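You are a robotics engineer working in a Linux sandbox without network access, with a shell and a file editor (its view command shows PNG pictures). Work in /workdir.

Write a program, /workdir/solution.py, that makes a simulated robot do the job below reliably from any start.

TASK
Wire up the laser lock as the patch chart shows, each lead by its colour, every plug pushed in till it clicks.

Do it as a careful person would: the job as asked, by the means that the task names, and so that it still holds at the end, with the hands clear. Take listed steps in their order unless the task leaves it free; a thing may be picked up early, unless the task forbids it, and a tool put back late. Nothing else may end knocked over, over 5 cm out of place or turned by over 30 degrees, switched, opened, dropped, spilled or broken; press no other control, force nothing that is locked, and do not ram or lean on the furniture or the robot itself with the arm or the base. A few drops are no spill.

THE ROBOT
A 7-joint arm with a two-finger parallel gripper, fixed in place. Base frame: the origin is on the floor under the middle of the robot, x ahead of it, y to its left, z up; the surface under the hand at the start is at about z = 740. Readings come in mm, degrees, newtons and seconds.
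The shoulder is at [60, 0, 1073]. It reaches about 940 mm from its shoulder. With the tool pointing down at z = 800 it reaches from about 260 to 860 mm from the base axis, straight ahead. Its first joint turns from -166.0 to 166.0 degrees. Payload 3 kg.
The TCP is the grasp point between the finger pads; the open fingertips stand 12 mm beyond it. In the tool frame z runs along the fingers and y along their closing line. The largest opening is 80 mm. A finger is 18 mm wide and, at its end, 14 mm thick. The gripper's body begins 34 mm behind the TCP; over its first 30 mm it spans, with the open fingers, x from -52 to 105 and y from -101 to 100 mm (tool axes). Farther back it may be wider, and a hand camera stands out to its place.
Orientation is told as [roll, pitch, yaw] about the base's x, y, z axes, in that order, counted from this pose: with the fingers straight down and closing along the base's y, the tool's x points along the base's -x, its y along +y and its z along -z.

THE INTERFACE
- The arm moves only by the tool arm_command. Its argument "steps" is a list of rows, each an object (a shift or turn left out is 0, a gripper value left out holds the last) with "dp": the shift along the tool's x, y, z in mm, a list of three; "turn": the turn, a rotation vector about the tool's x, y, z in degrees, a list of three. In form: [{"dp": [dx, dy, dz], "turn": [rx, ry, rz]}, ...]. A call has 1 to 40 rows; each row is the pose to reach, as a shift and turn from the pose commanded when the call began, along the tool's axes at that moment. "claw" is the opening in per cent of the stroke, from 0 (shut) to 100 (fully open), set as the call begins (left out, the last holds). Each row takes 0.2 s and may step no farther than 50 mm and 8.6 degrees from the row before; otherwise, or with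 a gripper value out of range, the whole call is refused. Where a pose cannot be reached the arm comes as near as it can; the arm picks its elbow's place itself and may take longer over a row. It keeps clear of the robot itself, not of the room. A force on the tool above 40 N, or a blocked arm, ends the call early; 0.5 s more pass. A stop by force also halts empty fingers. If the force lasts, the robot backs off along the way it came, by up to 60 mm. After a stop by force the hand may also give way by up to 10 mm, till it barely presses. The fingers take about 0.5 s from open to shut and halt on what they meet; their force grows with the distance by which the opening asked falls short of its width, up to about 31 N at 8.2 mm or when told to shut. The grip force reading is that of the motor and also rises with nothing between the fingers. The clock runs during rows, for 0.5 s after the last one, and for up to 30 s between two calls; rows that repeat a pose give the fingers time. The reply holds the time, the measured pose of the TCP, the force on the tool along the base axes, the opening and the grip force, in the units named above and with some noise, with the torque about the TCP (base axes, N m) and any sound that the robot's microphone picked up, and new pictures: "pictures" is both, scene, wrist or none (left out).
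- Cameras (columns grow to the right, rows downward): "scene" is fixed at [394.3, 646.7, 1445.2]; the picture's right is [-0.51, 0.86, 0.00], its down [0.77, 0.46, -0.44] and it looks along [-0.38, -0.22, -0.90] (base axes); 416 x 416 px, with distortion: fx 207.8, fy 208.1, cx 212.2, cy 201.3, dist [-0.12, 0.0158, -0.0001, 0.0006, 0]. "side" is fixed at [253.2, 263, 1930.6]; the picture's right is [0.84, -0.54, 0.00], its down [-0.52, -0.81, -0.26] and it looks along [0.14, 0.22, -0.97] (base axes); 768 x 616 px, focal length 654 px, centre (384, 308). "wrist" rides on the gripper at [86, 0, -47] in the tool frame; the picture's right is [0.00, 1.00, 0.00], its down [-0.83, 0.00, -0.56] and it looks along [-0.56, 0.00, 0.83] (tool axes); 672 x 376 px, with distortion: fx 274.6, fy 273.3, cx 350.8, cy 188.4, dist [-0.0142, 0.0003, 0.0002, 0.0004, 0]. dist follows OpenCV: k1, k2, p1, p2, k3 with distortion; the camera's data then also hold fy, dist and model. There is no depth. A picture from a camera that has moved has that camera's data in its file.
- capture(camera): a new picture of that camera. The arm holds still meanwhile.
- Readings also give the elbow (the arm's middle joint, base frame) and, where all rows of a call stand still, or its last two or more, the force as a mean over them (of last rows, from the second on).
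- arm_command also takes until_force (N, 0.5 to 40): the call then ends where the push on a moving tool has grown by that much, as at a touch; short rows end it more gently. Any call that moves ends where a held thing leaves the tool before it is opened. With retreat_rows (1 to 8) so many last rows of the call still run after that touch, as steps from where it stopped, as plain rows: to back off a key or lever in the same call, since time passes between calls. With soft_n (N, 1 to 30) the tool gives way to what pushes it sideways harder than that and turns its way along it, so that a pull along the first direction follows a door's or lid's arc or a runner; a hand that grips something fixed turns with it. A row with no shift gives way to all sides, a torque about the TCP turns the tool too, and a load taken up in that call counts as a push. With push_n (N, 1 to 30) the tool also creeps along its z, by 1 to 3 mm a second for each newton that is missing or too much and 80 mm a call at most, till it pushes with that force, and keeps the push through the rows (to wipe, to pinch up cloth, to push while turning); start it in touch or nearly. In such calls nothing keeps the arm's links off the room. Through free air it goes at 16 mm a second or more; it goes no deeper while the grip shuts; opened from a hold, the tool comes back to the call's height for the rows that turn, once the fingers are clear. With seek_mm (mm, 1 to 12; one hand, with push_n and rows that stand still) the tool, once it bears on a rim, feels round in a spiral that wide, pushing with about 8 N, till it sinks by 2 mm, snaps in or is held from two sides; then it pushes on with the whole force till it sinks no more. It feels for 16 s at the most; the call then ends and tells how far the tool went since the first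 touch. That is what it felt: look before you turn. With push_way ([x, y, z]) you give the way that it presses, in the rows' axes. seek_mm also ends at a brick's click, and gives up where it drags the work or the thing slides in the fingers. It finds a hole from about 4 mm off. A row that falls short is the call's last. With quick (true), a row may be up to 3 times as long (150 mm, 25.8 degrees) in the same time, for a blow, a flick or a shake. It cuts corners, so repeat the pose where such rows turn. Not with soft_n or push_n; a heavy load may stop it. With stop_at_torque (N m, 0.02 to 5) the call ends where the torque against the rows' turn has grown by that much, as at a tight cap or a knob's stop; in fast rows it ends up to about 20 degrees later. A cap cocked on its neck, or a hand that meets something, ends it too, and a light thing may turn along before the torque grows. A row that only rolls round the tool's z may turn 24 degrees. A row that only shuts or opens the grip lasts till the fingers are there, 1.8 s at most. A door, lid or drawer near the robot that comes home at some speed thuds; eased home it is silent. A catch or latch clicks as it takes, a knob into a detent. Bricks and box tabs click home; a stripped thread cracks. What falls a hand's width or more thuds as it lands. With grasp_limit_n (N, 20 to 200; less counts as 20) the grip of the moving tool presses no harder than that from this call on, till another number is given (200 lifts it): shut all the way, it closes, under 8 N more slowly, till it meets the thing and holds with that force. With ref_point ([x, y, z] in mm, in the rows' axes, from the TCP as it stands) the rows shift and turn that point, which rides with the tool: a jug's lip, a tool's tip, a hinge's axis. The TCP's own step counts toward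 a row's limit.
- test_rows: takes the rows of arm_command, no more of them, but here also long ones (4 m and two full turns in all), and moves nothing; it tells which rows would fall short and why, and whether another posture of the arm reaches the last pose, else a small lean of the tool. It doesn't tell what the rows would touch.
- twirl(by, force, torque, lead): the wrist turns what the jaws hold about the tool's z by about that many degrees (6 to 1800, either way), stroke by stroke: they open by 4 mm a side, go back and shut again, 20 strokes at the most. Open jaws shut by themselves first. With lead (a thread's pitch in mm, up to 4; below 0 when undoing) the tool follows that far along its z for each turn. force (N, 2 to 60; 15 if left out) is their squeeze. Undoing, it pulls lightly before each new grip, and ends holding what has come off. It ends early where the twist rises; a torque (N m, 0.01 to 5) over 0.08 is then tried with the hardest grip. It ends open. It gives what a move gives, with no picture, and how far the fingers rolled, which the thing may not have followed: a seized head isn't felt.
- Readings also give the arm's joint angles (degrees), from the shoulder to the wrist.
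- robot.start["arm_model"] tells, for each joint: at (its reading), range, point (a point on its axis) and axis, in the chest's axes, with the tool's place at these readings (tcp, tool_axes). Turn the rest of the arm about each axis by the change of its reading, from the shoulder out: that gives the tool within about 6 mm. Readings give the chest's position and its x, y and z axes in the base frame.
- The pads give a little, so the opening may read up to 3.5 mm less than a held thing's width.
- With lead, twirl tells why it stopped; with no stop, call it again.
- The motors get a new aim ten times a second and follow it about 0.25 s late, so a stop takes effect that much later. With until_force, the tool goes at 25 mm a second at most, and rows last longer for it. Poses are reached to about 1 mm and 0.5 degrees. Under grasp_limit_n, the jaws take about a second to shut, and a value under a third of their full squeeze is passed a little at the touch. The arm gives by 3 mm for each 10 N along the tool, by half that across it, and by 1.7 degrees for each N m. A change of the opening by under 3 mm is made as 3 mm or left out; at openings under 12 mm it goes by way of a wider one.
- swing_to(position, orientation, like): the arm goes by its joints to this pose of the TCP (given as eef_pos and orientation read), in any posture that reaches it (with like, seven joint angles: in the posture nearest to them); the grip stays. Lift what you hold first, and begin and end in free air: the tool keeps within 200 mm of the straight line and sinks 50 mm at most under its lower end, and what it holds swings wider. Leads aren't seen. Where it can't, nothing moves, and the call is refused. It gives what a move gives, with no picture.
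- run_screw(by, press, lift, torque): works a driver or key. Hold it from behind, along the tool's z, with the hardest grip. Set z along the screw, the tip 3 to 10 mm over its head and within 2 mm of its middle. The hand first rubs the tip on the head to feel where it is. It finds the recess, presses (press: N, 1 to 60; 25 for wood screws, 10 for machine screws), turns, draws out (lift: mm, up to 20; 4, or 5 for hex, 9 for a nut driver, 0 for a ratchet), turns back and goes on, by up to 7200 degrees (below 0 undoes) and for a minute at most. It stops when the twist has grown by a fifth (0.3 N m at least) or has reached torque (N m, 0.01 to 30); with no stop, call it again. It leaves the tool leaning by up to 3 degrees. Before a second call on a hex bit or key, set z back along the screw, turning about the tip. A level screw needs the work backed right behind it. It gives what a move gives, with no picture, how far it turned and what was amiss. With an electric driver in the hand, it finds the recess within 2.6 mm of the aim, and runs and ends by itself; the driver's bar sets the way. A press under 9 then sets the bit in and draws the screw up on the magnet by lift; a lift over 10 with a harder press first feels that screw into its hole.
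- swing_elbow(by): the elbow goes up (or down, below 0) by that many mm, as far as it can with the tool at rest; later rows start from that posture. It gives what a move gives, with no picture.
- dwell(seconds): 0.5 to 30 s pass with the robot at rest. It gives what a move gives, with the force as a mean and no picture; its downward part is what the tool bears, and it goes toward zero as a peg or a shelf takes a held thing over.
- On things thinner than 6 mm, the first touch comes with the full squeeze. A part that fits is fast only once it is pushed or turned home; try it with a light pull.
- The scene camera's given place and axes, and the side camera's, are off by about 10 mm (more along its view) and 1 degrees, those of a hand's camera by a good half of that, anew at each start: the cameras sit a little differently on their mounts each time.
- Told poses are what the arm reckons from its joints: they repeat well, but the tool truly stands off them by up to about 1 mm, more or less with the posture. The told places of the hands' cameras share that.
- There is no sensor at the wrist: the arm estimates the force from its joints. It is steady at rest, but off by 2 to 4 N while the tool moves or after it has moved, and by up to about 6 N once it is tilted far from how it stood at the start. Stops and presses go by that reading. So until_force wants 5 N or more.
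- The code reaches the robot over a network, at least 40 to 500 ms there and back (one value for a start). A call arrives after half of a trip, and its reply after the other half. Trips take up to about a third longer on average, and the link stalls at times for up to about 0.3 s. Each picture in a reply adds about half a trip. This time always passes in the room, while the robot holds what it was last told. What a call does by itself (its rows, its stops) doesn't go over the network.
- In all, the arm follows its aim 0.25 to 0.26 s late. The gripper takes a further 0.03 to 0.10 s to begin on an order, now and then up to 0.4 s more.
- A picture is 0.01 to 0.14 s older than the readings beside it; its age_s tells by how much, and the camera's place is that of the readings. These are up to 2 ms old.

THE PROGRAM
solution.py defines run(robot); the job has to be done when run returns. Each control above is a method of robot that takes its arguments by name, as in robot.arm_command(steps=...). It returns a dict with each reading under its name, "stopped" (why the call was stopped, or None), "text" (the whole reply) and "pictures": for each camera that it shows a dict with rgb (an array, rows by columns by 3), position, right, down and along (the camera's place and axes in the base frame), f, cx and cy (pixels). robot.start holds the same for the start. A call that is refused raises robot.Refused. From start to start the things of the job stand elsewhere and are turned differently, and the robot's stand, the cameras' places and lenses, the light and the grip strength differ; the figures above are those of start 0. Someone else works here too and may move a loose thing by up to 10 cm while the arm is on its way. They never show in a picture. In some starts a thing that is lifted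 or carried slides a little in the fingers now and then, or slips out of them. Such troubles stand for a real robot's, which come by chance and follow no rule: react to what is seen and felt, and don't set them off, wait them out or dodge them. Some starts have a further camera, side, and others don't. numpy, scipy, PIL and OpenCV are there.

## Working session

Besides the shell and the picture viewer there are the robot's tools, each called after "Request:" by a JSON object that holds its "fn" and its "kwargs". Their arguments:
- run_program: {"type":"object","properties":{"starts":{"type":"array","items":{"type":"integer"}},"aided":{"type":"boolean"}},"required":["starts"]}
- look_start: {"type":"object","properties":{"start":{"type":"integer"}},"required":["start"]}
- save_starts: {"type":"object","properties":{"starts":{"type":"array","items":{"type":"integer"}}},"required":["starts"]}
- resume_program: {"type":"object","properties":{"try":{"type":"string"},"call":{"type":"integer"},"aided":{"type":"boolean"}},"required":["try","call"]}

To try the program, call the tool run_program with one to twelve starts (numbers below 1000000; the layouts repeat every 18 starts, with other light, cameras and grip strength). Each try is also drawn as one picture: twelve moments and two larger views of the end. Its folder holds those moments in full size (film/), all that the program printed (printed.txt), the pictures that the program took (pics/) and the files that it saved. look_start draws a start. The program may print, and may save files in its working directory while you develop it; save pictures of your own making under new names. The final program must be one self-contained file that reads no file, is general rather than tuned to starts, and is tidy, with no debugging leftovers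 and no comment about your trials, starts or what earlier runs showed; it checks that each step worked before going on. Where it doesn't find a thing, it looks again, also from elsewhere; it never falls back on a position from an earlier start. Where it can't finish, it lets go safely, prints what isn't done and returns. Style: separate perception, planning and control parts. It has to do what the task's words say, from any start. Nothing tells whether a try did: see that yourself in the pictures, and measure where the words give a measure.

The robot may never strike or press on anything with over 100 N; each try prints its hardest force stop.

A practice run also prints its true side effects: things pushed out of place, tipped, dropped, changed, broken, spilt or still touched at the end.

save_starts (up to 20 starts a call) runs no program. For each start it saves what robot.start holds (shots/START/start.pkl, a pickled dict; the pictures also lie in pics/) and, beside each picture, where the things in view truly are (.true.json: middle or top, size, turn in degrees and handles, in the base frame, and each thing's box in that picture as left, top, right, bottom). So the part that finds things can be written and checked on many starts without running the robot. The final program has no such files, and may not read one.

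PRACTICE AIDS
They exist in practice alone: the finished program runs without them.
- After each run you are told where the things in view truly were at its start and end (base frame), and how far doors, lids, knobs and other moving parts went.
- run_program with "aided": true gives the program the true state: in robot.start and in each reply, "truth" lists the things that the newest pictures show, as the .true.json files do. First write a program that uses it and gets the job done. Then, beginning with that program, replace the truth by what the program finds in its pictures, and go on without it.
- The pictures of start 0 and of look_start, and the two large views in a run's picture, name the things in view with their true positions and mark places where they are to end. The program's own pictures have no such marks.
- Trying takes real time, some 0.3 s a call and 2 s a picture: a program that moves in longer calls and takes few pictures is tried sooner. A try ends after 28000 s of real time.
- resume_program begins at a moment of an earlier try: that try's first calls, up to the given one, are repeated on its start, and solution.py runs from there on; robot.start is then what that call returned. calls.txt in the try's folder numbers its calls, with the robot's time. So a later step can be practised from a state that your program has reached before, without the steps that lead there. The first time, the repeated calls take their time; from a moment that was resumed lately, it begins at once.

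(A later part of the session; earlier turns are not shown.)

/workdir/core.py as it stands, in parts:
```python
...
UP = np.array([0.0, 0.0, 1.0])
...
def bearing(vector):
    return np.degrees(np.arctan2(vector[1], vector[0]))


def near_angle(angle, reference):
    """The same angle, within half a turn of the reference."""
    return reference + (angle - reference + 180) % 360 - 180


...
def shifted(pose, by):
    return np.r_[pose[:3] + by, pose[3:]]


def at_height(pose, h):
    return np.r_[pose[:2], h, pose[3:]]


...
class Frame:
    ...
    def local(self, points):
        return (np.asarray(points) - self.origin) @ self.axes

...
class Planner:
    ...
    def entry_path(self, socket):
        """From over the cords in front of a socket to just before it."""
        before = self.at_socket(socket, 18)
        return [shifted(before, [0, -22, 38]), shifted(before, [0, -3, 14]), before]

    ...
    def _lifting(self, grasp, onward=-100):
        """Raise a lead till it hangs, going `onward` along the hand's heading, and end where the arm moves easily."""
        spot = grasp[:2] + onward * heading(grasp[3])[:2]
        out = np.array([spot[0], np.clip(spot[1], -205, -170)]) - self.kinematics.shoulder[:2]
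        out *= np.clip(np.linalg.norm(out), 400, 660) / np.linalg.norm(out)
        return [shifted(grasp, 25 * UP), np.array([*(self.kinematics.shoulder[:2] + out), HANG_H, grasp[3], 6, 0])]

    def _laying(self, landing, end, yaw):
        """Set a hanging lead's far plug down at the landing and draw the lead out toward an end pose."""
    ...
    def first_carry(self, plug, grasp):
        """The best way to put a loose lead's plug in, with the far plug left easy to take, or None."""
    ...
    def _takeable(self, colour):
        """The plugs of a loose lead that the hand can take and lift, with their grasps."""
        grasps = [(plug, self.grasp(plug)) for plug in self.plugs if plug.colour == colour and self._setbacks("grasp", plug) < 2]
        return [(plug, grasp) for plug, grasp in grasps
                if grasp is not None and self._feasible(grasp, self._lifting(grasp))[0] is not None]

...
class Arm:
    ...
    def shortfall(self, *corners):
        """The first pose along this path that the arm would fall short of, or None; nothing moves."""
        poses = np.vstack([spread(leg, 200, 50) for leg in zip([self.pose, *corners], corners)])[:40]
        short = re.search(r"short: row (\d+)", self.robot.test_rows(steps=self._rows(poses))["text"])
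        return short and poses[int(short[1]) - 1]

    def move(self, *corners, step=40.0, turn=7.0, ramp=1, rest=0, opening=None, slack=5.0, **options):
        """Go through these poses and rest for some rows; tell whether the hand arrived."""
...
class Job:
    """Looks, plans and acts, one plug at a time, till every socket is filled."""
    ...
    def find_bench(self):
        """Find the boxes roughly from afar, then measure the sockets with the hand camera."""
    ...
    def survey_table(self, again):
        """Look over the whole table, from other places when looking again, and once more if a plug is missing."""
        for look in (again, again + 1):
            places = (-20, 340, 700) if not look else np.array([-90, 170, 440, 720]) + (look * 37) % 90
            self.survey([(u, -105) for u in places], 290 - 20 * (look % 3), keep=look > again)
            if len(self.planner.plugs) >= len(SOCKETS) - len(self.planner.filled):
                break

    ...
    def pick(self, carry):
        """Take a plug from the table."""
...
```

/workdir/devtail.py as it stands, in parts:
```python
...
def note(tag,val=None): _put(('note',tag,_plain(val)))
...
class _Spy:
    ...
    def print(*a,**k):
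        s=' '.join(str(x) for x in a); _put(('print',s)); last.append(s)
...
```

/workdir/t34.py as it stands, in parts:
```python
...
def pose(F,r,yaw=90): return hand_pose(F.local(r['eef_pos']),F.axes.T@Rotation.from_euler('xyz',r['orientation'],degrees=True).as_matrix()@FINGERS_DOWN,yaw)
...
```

Request:
{"fn": "resume_program", "kwargs": {"try": "020_start182", "call": 49, "aided": true}}

```text
start 182: the program ran to its end; ended at 107 s after 14 calls; force stops 0; side effects: lk red lead b is still touched; picture: runs/021_start182/film.png
truly, at the start (base frame, mm): red coaxial lead middle [515.0, 371.0, 743.0]; red plug middle [339.0, 381.0, 746.0], turned -93.0 degrees; red plug middle [691.0, 360.0, 746.0], turned 86.0 degrees; yellow coaxial lead middle [539.0, 428.0, 743.0]; yellow plug middle [363.0, 442.0, 746.0], turned 85.0 degrees; yellow plug middle [715.0, 415.0, 746.0], turned -93.0 degrees; green coaxial lead middle [-2.0, 542.0, 743.0]; green plug middle [-175.0, 506.0, 746.0], turned -78.0 degrees; green plug middle [171.0, 576.0, 746.0], turned 101.0 degrees; white coaxial lead middle [563.0, 468.0, 743.0]; white plug middle [387.0, 483.0, 746.0], turned -95.0 degrees; white plug middle [738.0, 452.0, 746.0], turned 84.0 degrees; blue coaxial lead middle [-18.0, 397.0, 743.0]; blue plug middle [-192.0, 421.0, 746.0], turned -97.0 degrees; blue plug middle [157.0, 372.0, 746.0], turned 81.0 degrees; purple coaxial lead middle [481.0, 567.0, 743.0]
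truly, at the end (base frame, mm): red coaxial lead middle [237.0, 456.0, 754.0]; red plug middle [399.0, 412.0, 747.0], turned -96.0 degrees; red plug middle [137.0, 573.0, 779.0], turned -176.0 degrees; yellow coaxial lead middle [539.0, 428.0, 743.0]; yellow plug middle [363.0, 441.0, 747.0], turned 80.0 degrees; yellow plug middle [715.0, 415.0, 747.0], turned -78.0 degrees; green coaxial lead middle [-2.0, 542.0, 743.0]; green plug middle [-175.0, 506.0, 746.0], turned -78.0 degrees; green plug middle [171.0, 576.0, 746.0], turned 101.0 degrees; white coaxial lead middle [563.0, 468.0, 743.0]; white plug middle [387.0, 483.0, 746.0], turned -95.0 degrees; white plug middle [738.0, 452.0, 746.0], turned 84.0 degrees; blue coaxial lead middle [-18.0, 397.0, 743.0]; blue plug middle [-192.0, 421.0, 746.0], turned -97.0 degrees; blue plug middle [157.0, 372.0, 746.0], turned 81.0 degrees; purple coaxial lead middle [481.0, 567.0, 743.0]
[ 398. -170.  333.  153.    6.    0.] [(array([ 455., -192.,   22.]), 23, -2)]
[ 366. -153.  331.  153.    6.   -0.] [(array([ 451., -191.,   22.]), 20, -6)]
[ 339. -140.  316.  154.    6.   -0.] [(array([ 444., -186.,   18.]), 44, 0)]
[ 309. -125.  300.  153.    6.    0.] [(array([ 442., -185.,   15.]), 55, 6)]
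[ 283. -110.  280.  153.    7.    0.] [(array([ 439., -183.,   11.]), 68, 21)]
[256. -98. 262. 154.   7.  -0.] [(array([ 438., -185.,   10.]), 74, 18)]
[233. -87. 236. 149.   9.   0.] [(array([ 436., -185.,    8.]), 85, 33)]
[214. -76. 209. 140.   9.  -0.] [(array([ 435., -186.,    7.]), 90, -112)]
[200. -71. 182. 130.  11.   0.] [(array([ 436., -188.,    7.]), 90, -110)]
[193. -66. 161. 116.  13.   0.] [(array([ 437., -191.,    7.]), 90, -107)]
[186. -64. 138. 102.  15.  -0.] [(array([ 440., -192.,    7.]), 90, -107)]
[187. -63. 106.  93.  18.   0.] [(array([ 445., -193.,    7.]), 90, -101)]
[186. -51.  74.  90.  21.  -0.] [(array([ 447., -193.,    7.]), 90, -100)]
[185. -41.  50.  90.  21.  -0.] [(array([ 448., -192.,    7.]), 90, -96)]
```

```bash
cd /workdir && cat > exp_lay.py <<'E'

def run(robot):
    job = Job(robot); job.find_bench(); c=job.calibration
    note("cal", (c.frame.origin, c.frame.yaw, c.mount, c.sockets))
    P, arm = job.planner, job.arm
    job.survey_table(0)
    carry=None
    for col in ('red','blue','yellow','white'):
        for plug,grasp in P._takeable(col):
            carry=carry or P.first_carry(plug,grasp)
    job.pick(carry); col=carry.plug.colour
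    robot.capture(camera='scene')
    rng=np.random.default_rng(int(abs(c.frame.origin[0])*10))
    start=carry.grasp; side=0
    for k in range(25):
        V=(k+int(abs(c.frame.origin[0])))%5
        last=side
        for _ in range(30):
            socket=int(rng.integers(3,15)); side=int(rng.choice([-1,1])); lane=160
            if side==last and rng.random()<0.7: continue
            landing=P.sockets[socket]*[1,0,0]+[side*np.sqrt(350**2-lane**2),-lane,0]
            if not -50<landing[0]<800: continue
            entry=P.entry_path(socket); lay=P._laying(landing,entry[0],near_angle(bearing(entry[0][:2]-landing[:2]),90))
            lift=P._lifting(start,-100)
            if k: lift[1][0]+=last*100; lift[1][1]=-195; lift[1][3]=90+last*95
            if arm.shortfall(*lift,*lay,entry[0]) is None: break
        else: continue
        arm.move(*lift,step=22,ramp=6,slack=30)
        arm.move(lay[0],step=30,ramp=6,rest=1,slack=30)
        H=lambda h:at_height(lay[1],h)
        if V in (0,3): arm.move(H(332),step=15,ramp=2,rest=5,slack=30)
        if V==1:
            arm.move(H(332),step=15,ramp=2,rest=3,slack=30); arm.move(H(347),step=1.2,slack=30); arm.move(H(332),step=3,rest=2,slack=30)
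        if V in (2,4):
            arm.move(H(350),step=15,ramp=2,slack=30); arm.move(H(333),step=0.8,rest=1,slack=30)
        T=[c.frame.local(t['centre']) for t in arm.reply['truth'] if t['name']==col+' plug']
        rest=[shifted(p,-d*UP) for p,d in zip(lay[2:],(11,12,12,5,0) if V>2 else (0,)*5)]
        arm.move(*rest,entry[0],step=18,ramp=2,slack=30)
        T2=[c.frame.local(t['centre']) for t in arm.reply['truth'] if t['name']==col+' plug']
        if len(T)==2==len(T2):
            line=entry[0][:3]-landing; line[2]=0; line/=np.linalg.norm(line); sd=np.array([-line[1],line[0],0]); sd*=np.sign(sd[1])
            d=min(T,key=lambda p:p[2])-landing; e=max(T2,key=lambda p:np.linalg.norm(p-arm.pose[:3]))-landing
            print('LAY',V,side,round(d@line),round(d@sd),round(d[2]),round(e@line),round(e@sd),round(e[2]),round(lay[0][3]-lift[1][3]),round(lay[0][0]-lift[1][0]))
        else: print('no truth')
        start=arm.pose
        if not arm.holding: break
E
cat core.py exp_lay.py devtail.py > solution.py && python3 -c "import solution"
```

```text
(no output)
```

Request:
{"fn": "run_program", "kwargs": {"starts": [180,182,183,171,172,178,170,176,177,179], "aided": true}}

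```text
start 180: the program ran to its end; ended at 652 s after 208 calls; force stops 0; side effects: lk red lead b is still touched; picture: runs/022_start180/film.png
truly, at the start (base frame, mm): red coaxial lead middle [522.0, 391.0, 743.0]; red plug middle [346.0, 382.0, 746.0], turned -86.0 degrees; red plug middle [698.0, 399.0, 746.0], turned 92.0 degrees; yellow coaxial lead middle [520.0, 430.0, 743.0]; yellow plug middle [344.0, 431.0, 746.0], turned 90.0 degrees; yellow plug middle [696.0, 431.0, 746.0], turned -89.0 degrees; green coaxial lead middle [-16.0, 516.0, 744.0]; green plug middle [-188.0, 478.0, 746.0], turned -78.0 degrees; green plug middle [157.0, 551.0, 746.0], turned 103.0 degrees; white coaxial lead middle [561.0, 474.0, 743.0]; white plug middle [384.0, 470.0, 746.0], turned -89.0 degrees; white plug middle [737.0, 475.0, 746.0], turned 90.0 degrees; blue coaxial lead middle [81.0, 381.0, 743.0]; blue plug middle [-95.0, 392.0, 746.0], turned -93.0 degrees; blue plug middle [257.0, 368.0, 746.0], turned 85.0 degrees; purple coaxial lead middle [518.0, 558.0, 743.0]
truly, at the end (base frame, mm): red coaxial lead middle [160.0, 466.0, 759.0]; red plug middle [-8.0, 447.0, 747.0], turned -95.0 degrees; red plug middle [256.0, 546.0, 815.0], turned -172.0 degrees; yellow coaxial lead middle [514.0, 425.0, 743.0]; yellow plug middle [337.0, 422.0, 746.0], turned -92.0 degrees; yellow plug middle [690.0, 431.0, 747.0], turned 85.0 degrees; green coaxial lead middle [-16.0, 516.0, 744.0]; green plug middle [-188.0, 478.0, 746.0], turned -78.0 degrees; green plug middle [157.0, 551.0, 746.0], turned 103.0 degrees; white coaxial lead middle [560.0, 478.0, 743.0]; white plug middle [384.0, 476.0, 747.0], turned 37.0 degrees; white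 plug middle [737.0, 477.0, 747.0], turned 86.0 degrees; blue coaxial lead middle [81.0, 381.0, 743.0]; blue plug middle [-95.0, 392.0, 746.0], turned -93.0 degrees; blue plug middle [257.0, 368.0, 746.0], turned 85.0 degrees; purple coaxial lead middle [518.0, 558.0, 743.0]
LAY 2 -1 -7 -2 23 45 -11 8 -156 -287
wall 1318 cpu 9

start 182: the program ran to its end; ended at 390 s after 140 calls; force stops 0; side effects: lk red lead a on the floor; lk red lead b on the floor; picture: runs/022_start182/film.png
truly, at the start (base frame, mm): red coaxial lead middle [515.0, 371.0, 743.0]; red plug middle [339.0, 381.0, 746.0], turned -93.0 degrees; red plug middle [691.0, 360.0, 746.0], turned 86.0 degrees; yellow coaxial lead middle [539.0, 428.0, 743.0]; yellow plug middle [363.0, 442.0, 746.0], turned 85.0 degrees; yellow plug middle [715.0, 415.0, 746.0], turned -93.0 degrees; green coaxial lead middle [-2.0, 542.0, 743.0]; green plug middle [-175.0, 506.0, 746.0], turned -78.0 degrees; green plug middle [171.0, 576.0, 746.0], turned 101.0 degrees; white coaxial lead middle [563.0, 468.0, 743.0]; white plug middle [387.0, 483.0, 746.0], turned -95.0 degrees; white plug middle [738.0, 452.0, 746.0], turned 84.0 degrees; blue coaxial lead middle [-18.0, 397.0, 743.0]; blue plug middle [-192.0, 421.0, 746.0], turned -97.0 degrees; blue plug middle [157.0, 372.0, 746.0], turned 81.0 degrees; purple coaxial lead middle [481.0, 567.0, 743.0]
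truly, at the end (base frame, mm): red coaxial lead middle [236.0, 310.0, 705.0]; red plug middle [182.0, 437.0, 751.0], turned 167.0 degrees; red plug middle [371.0, 243.0, 645.0], turned 111.0 degrees; yellow coaxial lead middle [535.0, 431.0, 743.0]; yellow plug middle [358.0, 438.0, 746.0], turned -94.0 degrees; yellow plug middle [711.0, 422.0, 747.0], turned 83.0 degrees; green coaxial lead middle [-2.0, 542.0, 743.0]; green plug middle [-175.0, 506.0, 746.0], turned -78.0 degrees; green plug middle [171.0, 576.0, 746.0], turned 101.0 degrees; white coaxial lead middle [563.0, 465.0, 743.0]; white plug middle [387.0, 486.0, 747.0], turned 40.0 degrees; white plug middle [738.0, 448.0, 747.0], turned 73.0 degrees; blue coaxial lead middle [-18.0, 395.0, 743.0]; blue plug middle [-193.0, 420.0, 747.0], turned -100.0 degrees; blue plug middle [157.0, 371.0, 747.0], turned 82.0 degrees; purple coaxial lead middle [481.0, 567.0, 743.0]
LAY 2 -1 -11 -1 21 112 -204 -27 22 98
wall 808 cpu 9

start 183: the program ran to its end; ended at 684 s after 218 calls; force stops 0; side effects: lk red lead b is still touched; picture: runs/022_start183/film.png
truly, at the start (base frame, mm): red coaxial lead middle [622.0, 375.0, 743.0]; red plug middle [446.0, 372.0, 746.0], turned -88.0 degrees; red plug middle [798.0, 377.0, 746.0], turned 90.0 degrees; yellow coaxial lead middle [555.0, 425.0, 743.0]; yellow plug middle [379.0, 427.0, 746.0], turned 89.0 degrees; yellow plug middle [731.0, 424.0, 746.0], turned -89.0 degrees; green coaxial lead middle [7.0, 572.0, 743.0]; green plug middle [-161.0, 627.0, 746.0], turned -108.0 degrees; green plug middle [174.0, 516.0, 746.0], turned 71.0 degrees; white coaxial lead middle [470.0, 544.0, 743.0]; white plug middle [294.0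, 533.0, 746.0], turned -87.0 degrees; white plug middle [646.0, 553.0, 746.0], turned 92.0 degrees; blue coaxial lead middle [143.0, 380.0, 743.0]; blue plug middle [-33.0, 366.0, 746.0], turned -85.0 degrees; blue plug middle [318.0, 392.0, 746.0], turned 93.0 degrees; purple coaxial lead middle [556.0, 504.0, 743.0]
truly, at the end (base frame, mm): red coaxial lead middle [426.0, 472.0, 760.0]; red plug middle [260.0, 441.0, 747.0], turned -86.0 degrees; red plug middle [524.0, 550.0, 819.0], turned 174.0 degrees; yellow coaxial lead middle [553.0, 421.0, 743.0]; yellow plug middle [376.0, 422.0, 747.0], turned 67.0 degrees; yellow plug middle [729.0, 423.0, 747.0], turned -79.0 degrees; green coaxial lead middle [7.0, 572.0, 743.0]; green plug middle [-161.0, 627.0, 746.0], turned -108.0 degrees; green plug middle [174.0, 516.0, 746.0], turned 71.0 degrees; white coaxial lead middle [470.0, 544.0, 743.0]; white plug middle [294.0, 533.0, 746.0], turned -87.0 degrees; white plug middle [646.0, 553.0, 746.0], turned 92.0 degrees; blue coaxial lead middle [143.0, 380.0, 743.0]; blue plug middle [-33.0, 366.0, 746.0], turned -85.0 degrees; blue plug middle [318.0, 392.0, 746.0], turned 93.0 degrees; purple coaxial lead middle [556.0, 504.0, 743.0]
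LAY 1 -1 -5 -4 22 43 -18 7 -168 28
wall 1352 cpu 11

start 171: the program ran to its end; ended at 690 s after 209 calls; force stops 0; side effects: lk red lead b is still touched; picture: runs/022_start171/film.png
truly, at the start (base frame, mm): red coaxial lead middle [500.0, 413.0, 743.0]; red plug middle [324.0, 404.0, 746.0], turned -87.0 degrees; red plug middle [676.0, 420.0, 746.0], turned 92.0 degrees; yellow coaxial lead middle [465.0, 479.0, 743.0]; yellow plug middle [288.0, 488.0, 746.0], turned 87.0 degrees; yellow plug middle [641.0, 472.0, 746.0], turned -92.0 degrees; green coaxial lead middle [-45.0, 601.0, 743.0]; green plug middle [-220.0, 613.0, 746.0], turned -94.0 degrees; green plug middle [128.0, 573.0, 746.0], turned 77.0 degrees; white coaxial lead middle [516.0, 527.0, 743.0]; white plug middle [340.0, 525.0, 746.0], turned -89.0 degrees; white plug middle [692.0, 529.0, 746.0], turned 90.0 degrees; blue coaxial lead middle [-29.0, 430.0, 743.0]; blue plug middle [-205.0, 437.0, 746.0], turned -92.0 degrees; blue plug middle [147.0, 421.0, 746.0], turned 87.0 degrees; purple coaxial lead middle [460.0, 593.0, 743.0]
truly, at the end (base frame, mm): red coaxial lead middle [435.0, 519.0, 761.0]; red plug middle [604.0, 493.0, 747.0], turned -97.0 degrees; red plug middle [330.0, 596.0, 818.0], turned -171.0 degrees; yellow coaxial lead middle [462.0, 471.0, 743.0]; yellow plug middle [286.0, 474.0, 747.0], turned -1.0 degrees; yellow plug middle [639.0, 472.0, 747.0], turned -79.0 degrees; green coaxial lead middle [-45.0, 601.0, 743.0]; green plug middle [-220.0, 613.0, 746.0], turned -94.0 degrees; green plug middle [128.0, 573.0, 746.0], turned 77.0 degrees; white coaxial lead middle [516.0, 525.0, 743.0]; white plug middle [340.0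, 516.0, 747.0], turned 69.0 degrees; white plug middle [693.0, 525.0, 747.0], turned 73.0 degrees; blue coaxial lead middle [-29.0, 430.0, 743.0]; blue plug middle [-205.0, 437.0, 746.0], turned -92.0 degrees; blue plug middle [147.0, 421.0, 746.0], turned 87.0 degrees; purple coaxial lead middle [460.0, 593.0, 743.0]
LAY 2 1 -1 -2 24 38 -13 8 168 401
wall 1351 cpu 9

start 172: the program ran to its end; ended at 453 s after 150 calls; force stops 0; side effects: none; picture: runs/022_start172/film.png
truly, at the start (base frame, mm): red coaxial lead middle [515.0, 336.0, 743.0]; red plug middle [340.0, 348.0, 746.0], turned -93.0 degrees; red plug middle [691.0, 321.0, 746.0], turned 85.0 degrees; yellow coaxial lead middle [591.0, 419.0, 743.0]; yellow plug middle [416.0, 392.0, 746.0], turned 98.0 degrees; yellow plug middle [765.0, 448.0, 746.0], turned -81.0 degrees; green coaxial lead middle [182.0, 499.0, 743.0]; green plug middle [9.0, 464.0, 746.0], turned -77.0 degrees; green plug middle [355.0, 537.0, 746.0], turned 103.0 degrees; white coaxial lead middle [434.0, 466.0, 745.0]; white plug middle [272.0, 534.0, 747.0], turned 73.0 degrees; white plug middle [595.0, 395.0, 746.0], turned -119.0 degrees; blue coaxial lead middle [95.0, 335.0, 743.0]; blue plug middle [-81.0, 343.0, 746.0], turned -92.0 degrees; blue plug middle [271.0, 326.0, 746.0], turned 86.0 degrees; purple coaxial lead middle [473.0, 503.0, 743.0]
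truly, at the end (base frame, mm): red coaxial lead middle [369.0, 429.0, 750.0]; red plug middle [533.0, 392.0, 747.0], turned -98.0 degrees; red plug middle [295.0, 539.0, 750.0], turned -53.0 degrees; yellow coaxial lead middle [591.0, 417.0, 743.0]; yellow plug middle [417.0, 386.0, 747.0], turned -83.0 degrees; yellow plug middle [764.0, 449.0, 747.0], turned 97.0 degrees; green coaxial lead middle [183.0, 498.0, 743.0]; green plug middle [10.0, 465.0, 747.0], turned -75.0 degrees; green plug middle [356.0, 531.0, 747.0], turned 97.0 degrees; white coaxial lead middle [431.0, 464.0, 745.0]; white plug middle [268.0, 531.0, 747.0], turned 71.0 degrees; white plug middle [593.0, 394.0, 747.0], turned -113.0 degrees; blue coaxial lead middle [95.0, 335.0, 743.0]; blue plug middle [-81.0, 343.0, 746.0], turned -92.0 degrees; blue plug middle [271.0, 326.0, 746.0], turned 86.0 degrees; purple coaxial lead middle [473.0, 503.0, 743.0]
LAY 3 -1 315 -100 7 131 111 10 -168 -105
wall 906 cpu 9

start 178: the program ran to its end; ended at 711 s after 217 calls; force stops 0; side effects: lk red lead b is still touched; picture: runs/022_start178/film.png
truly, at the start (base frame, mm): red coaxial lead middle [501.0, 416.0, 743.0]; red plug middle [325.0, 411.0, 746.0], turned -88.0 degrees; red plug middle [678.0, 419.0, 746.0], turned 90.0 degrees; yellow coaxial lead middle [479.0, 475.0, 743.0]; yellow plug middle [303.0, 466.0, 746.0], turned 93.0 degrees; yellow plug middle [655.0, 486.0, 746.0], turned -86.0 degrees; green coaxial lead middle [-42.0, 588.0, 743.0]; green plug middle [-217.0, 585.0, 746.0], turned -93.0 degrees; green plug middle [132.0, 610.0, 746.0], turned 105.0 degrees; white coaxial lead middle [396.0, 617.0, 743.0]; white plug middle [224.0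, 583.0, 746.0], turned -79.0 degrees; white plug middle [570.0, 647.0, 746.0], turned 97.0 degrees; blue coaxial lead middle [-19.0, 415.0, 743.0]; blue plug middle [-196.0, 413.0, 746.0], turned -89.0 degrees; blue plug middle [157.0, 415.0, 746.0], turned 89.0 degrees; purple coaxial lead middle [529.0, 610.0, 744.0]
truly, at the end (base frame, mm): red coaxial lead middle [395.0, 515.0, 760.0]; red plug middle [563.0, 496.0, 747.0], turned -93.0 degrees; red plug middle [293.0, 598.0, 814.0], turned -164.0 degrees; yellow coaxial lead middle [480.0, 472.0, 743.0]; yellow plug middle [303.0, 460.0, 747.0], turned 49.0 degrees; yellow plug middle [655.0, 488.0, 747.0], turned -76.0 degrees; green coaxial lead middle [-42.0, 588.0, 743.0]; green plug middle [-217.0, 585.0, 746.0], turned -93.0 degrees; green plug middle [132.0, 610.0, 746.0], turned 105.0 degrees; white coaxial lead middle [396.0, 617.0, 743.0]; white plug middle [224.0, 583.0, 746.0], turned -79.0 degrees; white plug middle [570.0, 647.0, 746.0], turned 97.0 degrees; blue coaxial lead middle [-19.0, 415.0, 743.0]; blue plug middle [-196.0, 413.0, 746.0], turned -89.0 degrees; blue plug middle [157.0, 415.0, 746.0], turned 89.0 degrees; purple coaxial lead middle [529.0, 610.0, 744.0]
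LAY 3 1 -23 7 24 39 -12 8 168 228
wall 1386 cpu 9

start 170: the program ran to its end; ended at 420 s after 265 calls; force stops 0; side effects: lk red lead b is still touched; picture: runs/022_start170/film.png
truly, at the start (base frame, mm): red coaxial lead middle [451.0, 134.0, 743.0]; red plug middle [326.0, 258.0, 746.0], turned -134.0 degrees; red plug middle [576.0, 10.0, 746.0], turned 44.0 degrees; yellow coaxial lead middle [629.0, 207.0, 743.0]; yellow plug middle [475.0, 292.0, 746.0], turned 62.0 degrees; yellow plug middle [784.0, 123.0, 746.0], turned -118.0 degrees; green coaxial lead middle [327.0, 523.0, 743.0]; green plug middle [180.0, 621.0, 746.0], turned -124.0 degrees; green plug middle [473.0, 425.0, 746.0], turned 56.0 degrees; white coaxial lead middle [452.0, 335.0, 743.0]; white plug middle [320.0, 449.0, 746.0], turned 60.0 degrees; white plug middle [555.0, 193.0, 746.0], turned -149.0 degrees; blue coaxial lead middle [126.0, 544.0, 743.0]; blue plug middle [12.0, 674.0, 746.0], turned -131.0 degrees; blue plug middle [239.0, 413.0, 746.0], turned 49.0 degrees; purple coaxial lead middle [407.0, 208.0, 743.0]
truly, at the end (base frame, mm): red coaxial lead middle [190.0, 510.0, 998.0]; red plug middle [186.0, 510.0, 821.0], turned -159.0 degrees; red plug middle [243.0, 512.0, 1128.0], turned 139.0 degrees; yellow coaxial lead middle [629.0, 207.0, 743.0]; yellow plug middle [475.0, 292.0, 747.0], turned 63.0 degrees; yellow plug middle [784.0, 122.0, 747.0], turned -116.0 degrees; green coaxial lead middle [327.0, 523.0, 743.0]; green plug middle [180.0, 621.0, 746.0], turned -124.0 degrees; green plug middle [473.0, 425.0, 746.0], turned 56.0 degrees; white coaxial lead middle [452.0, 334.0, 743.0]; white plug middle [319.0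, 448.0, 747.0], turned 47.0 degrees; white plug middle [554.0, 193.0, 747.0], turned 26.0 degrees; blue coaxial lead middle [124.0, 543.0, 743.0]; blue plug middle [9.0, 676.0, 747.0], turned -103.0 degrees; blue plug middle [241.0, 411.0, 747.0], turned -111.0 degrees; purple coaxial lead middle [407.0, 208.0, 743.0]
LAY 4 -1 1 -2 82 1 -2 82 -139 -427
wall 1573 cpu 10

start 176: the program ran to its end; ended at 503 s after 243 calls; force stops 0; side effects: lk red lead a is still touched; picture: runs/022_start176/film.png
truly, at the start (base frame, mm): red coaxial lead middle [467.0, 132.0, 743.0]; red plug middle [339.0, 253.0, 746.0], turned -133.0 degrees; red plug middle [594.0, 10.0, 746.0], turned 45.0 degrees; yellow coaxial lead middle [662.0, 218.0, 743.0]; yellow plug middle [550.0, 353.0, 746.0], turned 46.0 degrees; yellow plug middle [772.0, 81.0, 746.0], turned -139.0 degrees; green coaxial lead middle [255.0, 662.0, 743.0]; green plug middle [148.0, 802.0, 746.0], turned -143.0 degrees; green plug middle [362.0, 522.0, 746.0], turned 36.0 degrees; white coaxial lead middle [607.0, 289.0, 744.0]; white plug middle [471.0, 399.0, 746.0], turned -135.0 degrees; white plug middle [737.0, 174.0, 746.0], turned 41.0 degrees; blue coaxial lead middle [204.0, 421.0, 743.0]; blue plug middle [62.0, 525.0, 746.0], turned -126.0 degrees; blue plug middle [345.0, 315.0, 746.0], turned 53.0 degrees; purple coaxial lead middle [528.0, 334.0, 744.0]
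truly, at the end (base frame, mm): red coaxial lead middle [355.0, 381.0, 758.0]; red plug middle [338.0, 512.0, 815.0], turned 165.0 degrees; yellow coaxial lead middle [662.0, 218.0, 743.0]; yellow plug middle [550.0, 353.0, 746.0], turned 46.0 degrees; yellow plug middle [772.0, 81.0, 746.0], turned -139.0 degrees; green coaxial lead middle [255.0, 662.0, 743.0]; green plug middle [148.0, 802.0, 746.0], turned -143.0 degrees; green plug middle [362.0, 522.0, 746.0], turned 36.0 degrees; white coaxial lead middle [607.0, 289.0, 744.0]; white plug middle [471.0, 399.0, 746.0], turned -135.0 degrees; white plug middle [737.0, 174.0, 746.0], turned 41.0 degrees; blue coaxial lead middle [202.0, 418.0, 743.0]; blue plug middle [59.0, 522.0, 747.0], turned -129.0 degrees; blue plug middle [343.0, 311.0, 747.0], turned 53.0 degrees; purple coaxial lead middle [528.0, 334.0, 744.0]; purple plug middle [388.0, 442.0, 746.0], turned -132.0 degrees
no truth
wall 1092 cpu 9

start 177: the program ran to its end; ended at 305 s after 105 calls; force stops 0; side effects: none; picture: runs/022_start177/film.png
truly, at the start (base frame, mm): red coaxial lead middle [449.0, 390.0, 743.0]; red plug middle [273.0, 383.0, 746.0], turned -87.0 degrees; red plug middle [625.0, 396.0, 746.0], turned 91.0 degrees; yellow coaxial lead middle [511.0, 417.0, 743.0]; yellow plug middle [335.0, 423.0, 746.0], turned 88.0 degrees; yellow plug middle [687.0, 412.0, 746.0], turned -91.0 degrees; green coaxial lead middle [-9.0, 583.0, 743.0]; green plug middle [-185.0, 591.0, 746.0], turned -91.0 degrees; green plug middle [167.0, 573.0, 746.0], turned 86.0 degrees; white coaxial lead middle [504.0, 514.0, 743.0]; white plug middle [336.0, 461.0, 746.0], turned -73.0 degrees; white plug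 middle [672.0, 566.0, 746.0], turned 106.0 degrees; blue coaxial lead middle [-62.0, 404.0, 743.0]; blue plug middle [-232.0, 447.0, 746.0], turned -102.0 degrees; blue plug middle [110.0, 367.0, 746.0], turned 83.0 degrees; purple coaxial lead middle [511.0, 566.0, 743.0]
truly, at the end (base frame, mm): red coaxial lead middle [97.0, 409.0, 747.0]; red plug middle [165.0, 404.0, 748.0], turned -42.0 degrees; red plug middle [191.0, 426.0, 747.0], turned -143.0 degrees; yellow coaxial lead middle [511.0, 413.0, 743.0]; yellow plug middle [334.0, 420.0, 747.0], turned -23.0 degrees; yellow plug middle [687.0, 411.0, 747.0], turned -68.0 degrees; green coaxial lead middle [-9.0, 583.0, 743.0]; green plug middle [-185.0, 591.0, 746.0], turned -91.0 degrees; green plug middle [167.0, 573.0, 746.0], turned 86.0 degrees; white coaxial lead middle [506.0, 517.0, 743.0]; white plug middle [339.0, 461.0, 747.0], turned 110.0 degrees; white plug middle [675.0, 569.0, 747.0], turned -73.0 degrees; blue coaxial lead middle [-62.0, 404.0, 743.0]; blue plug middle [-232.0, 447.0, 747.0], turned -102.0 degrees; blue plug middle [110.0, 367.0, 747.0], turned 83.0 degrees; purple coaxial lead middle [511.0, 566.0, 743.0]
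LAY 2 -1 31 -29 7 -1 -42 8 -168 -229
wall 512 cpu 8

start 179: the program ran to its end; ended at 698 s after 200 calls; force stops 0; side effects: lk red lead b is still touched; picture: runs/022_start179/film.png
truly, at the start (base frame, mm): red coaxial lead middle [448.0, 169.0, 743.0]; red plug middle [323.0, 293.0, 746.0], turned -134.0 degrees; red plug middle [572.0, 44.0, 746.0], turned 44.0 degrees; yellow coaxial lead middle [576.0, 293.0, 743.0]; yellow plug middle [452.0, 418.0, 746.0], turned 45.0 degrees; yellow plug middle [701.0, 169.0, 746.0], turned -134.0 degrees; green coaxial lead middle [279.0, 645.0, 743.0]; green plug middle [166.0, 780.0, 747.0], turned 28.0 degrees; green plug middle [394.0, 511.0, 746.0], turned -140.0 degrees; white coaxial lead middle [592.0, 192.0, 743.0]; white plug middle [462.0, 311.0, 746.0], turned -133.0 degrees; white plug middle [721.0, 72.0, 746.0], turned 46.0 degrees; blue coaxial lead middle [88.0, 518.0, 743.0]; blue plug middle [-34.0, 645.0, 746.0], turned -136.0 degrees; blue plug middle [209.0, 389.0, 746.0], turned 43.0 degrees; purple coaxial lead middle [500.0, 212.0, 743.0]
truly, at the end (base frame, mm): red coaxial lead middle [488.0, 256.0, 759.0]; red plug middle [352.0, 358.0, 746.0], turned -132.0 degrees; red plug middle [612.0, 236.0, 816.0], turned 137.0 degrees; yellow coaxial lead middle [576.0, 293.0, 743.0]; yellow plug middle [452.0, 418.0, 746.0], turned 45.0 degrees; yellow plug middle [701.0, 169.0, 746.0], turned -134.0 degrees; green coaxial lead middle [279.0, 645.0, 743.0]; green plug middle [166.0, 780.0, 747.0], turned 28.0 degrees; green plug middle [394.0, 511.0, 746.0], turned -140.0 degrees; white coaxial lead middle [592.0, 192.0, 743.0]; white plug middle [462.0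, 311.0, 746.0], turned -133.0 degrees; white plug middle [721.0, 72.0, 746.0], turned 46.0 degrees; blue coaxial lead middle [88.0, 518.0, 743.0]; blue plug middle [-34.0, 645.0, 746.0], turned -136.0 degrees; blue plug middle [209.0, 389.0, 746.0], turned 43.0 degrees; purple coaxial lead middle [503.0, 212.0, 743.0]
LAY 4 -1 -17 3 23 41 -4 6 -159 -54
wall 1390 cpu 9
```

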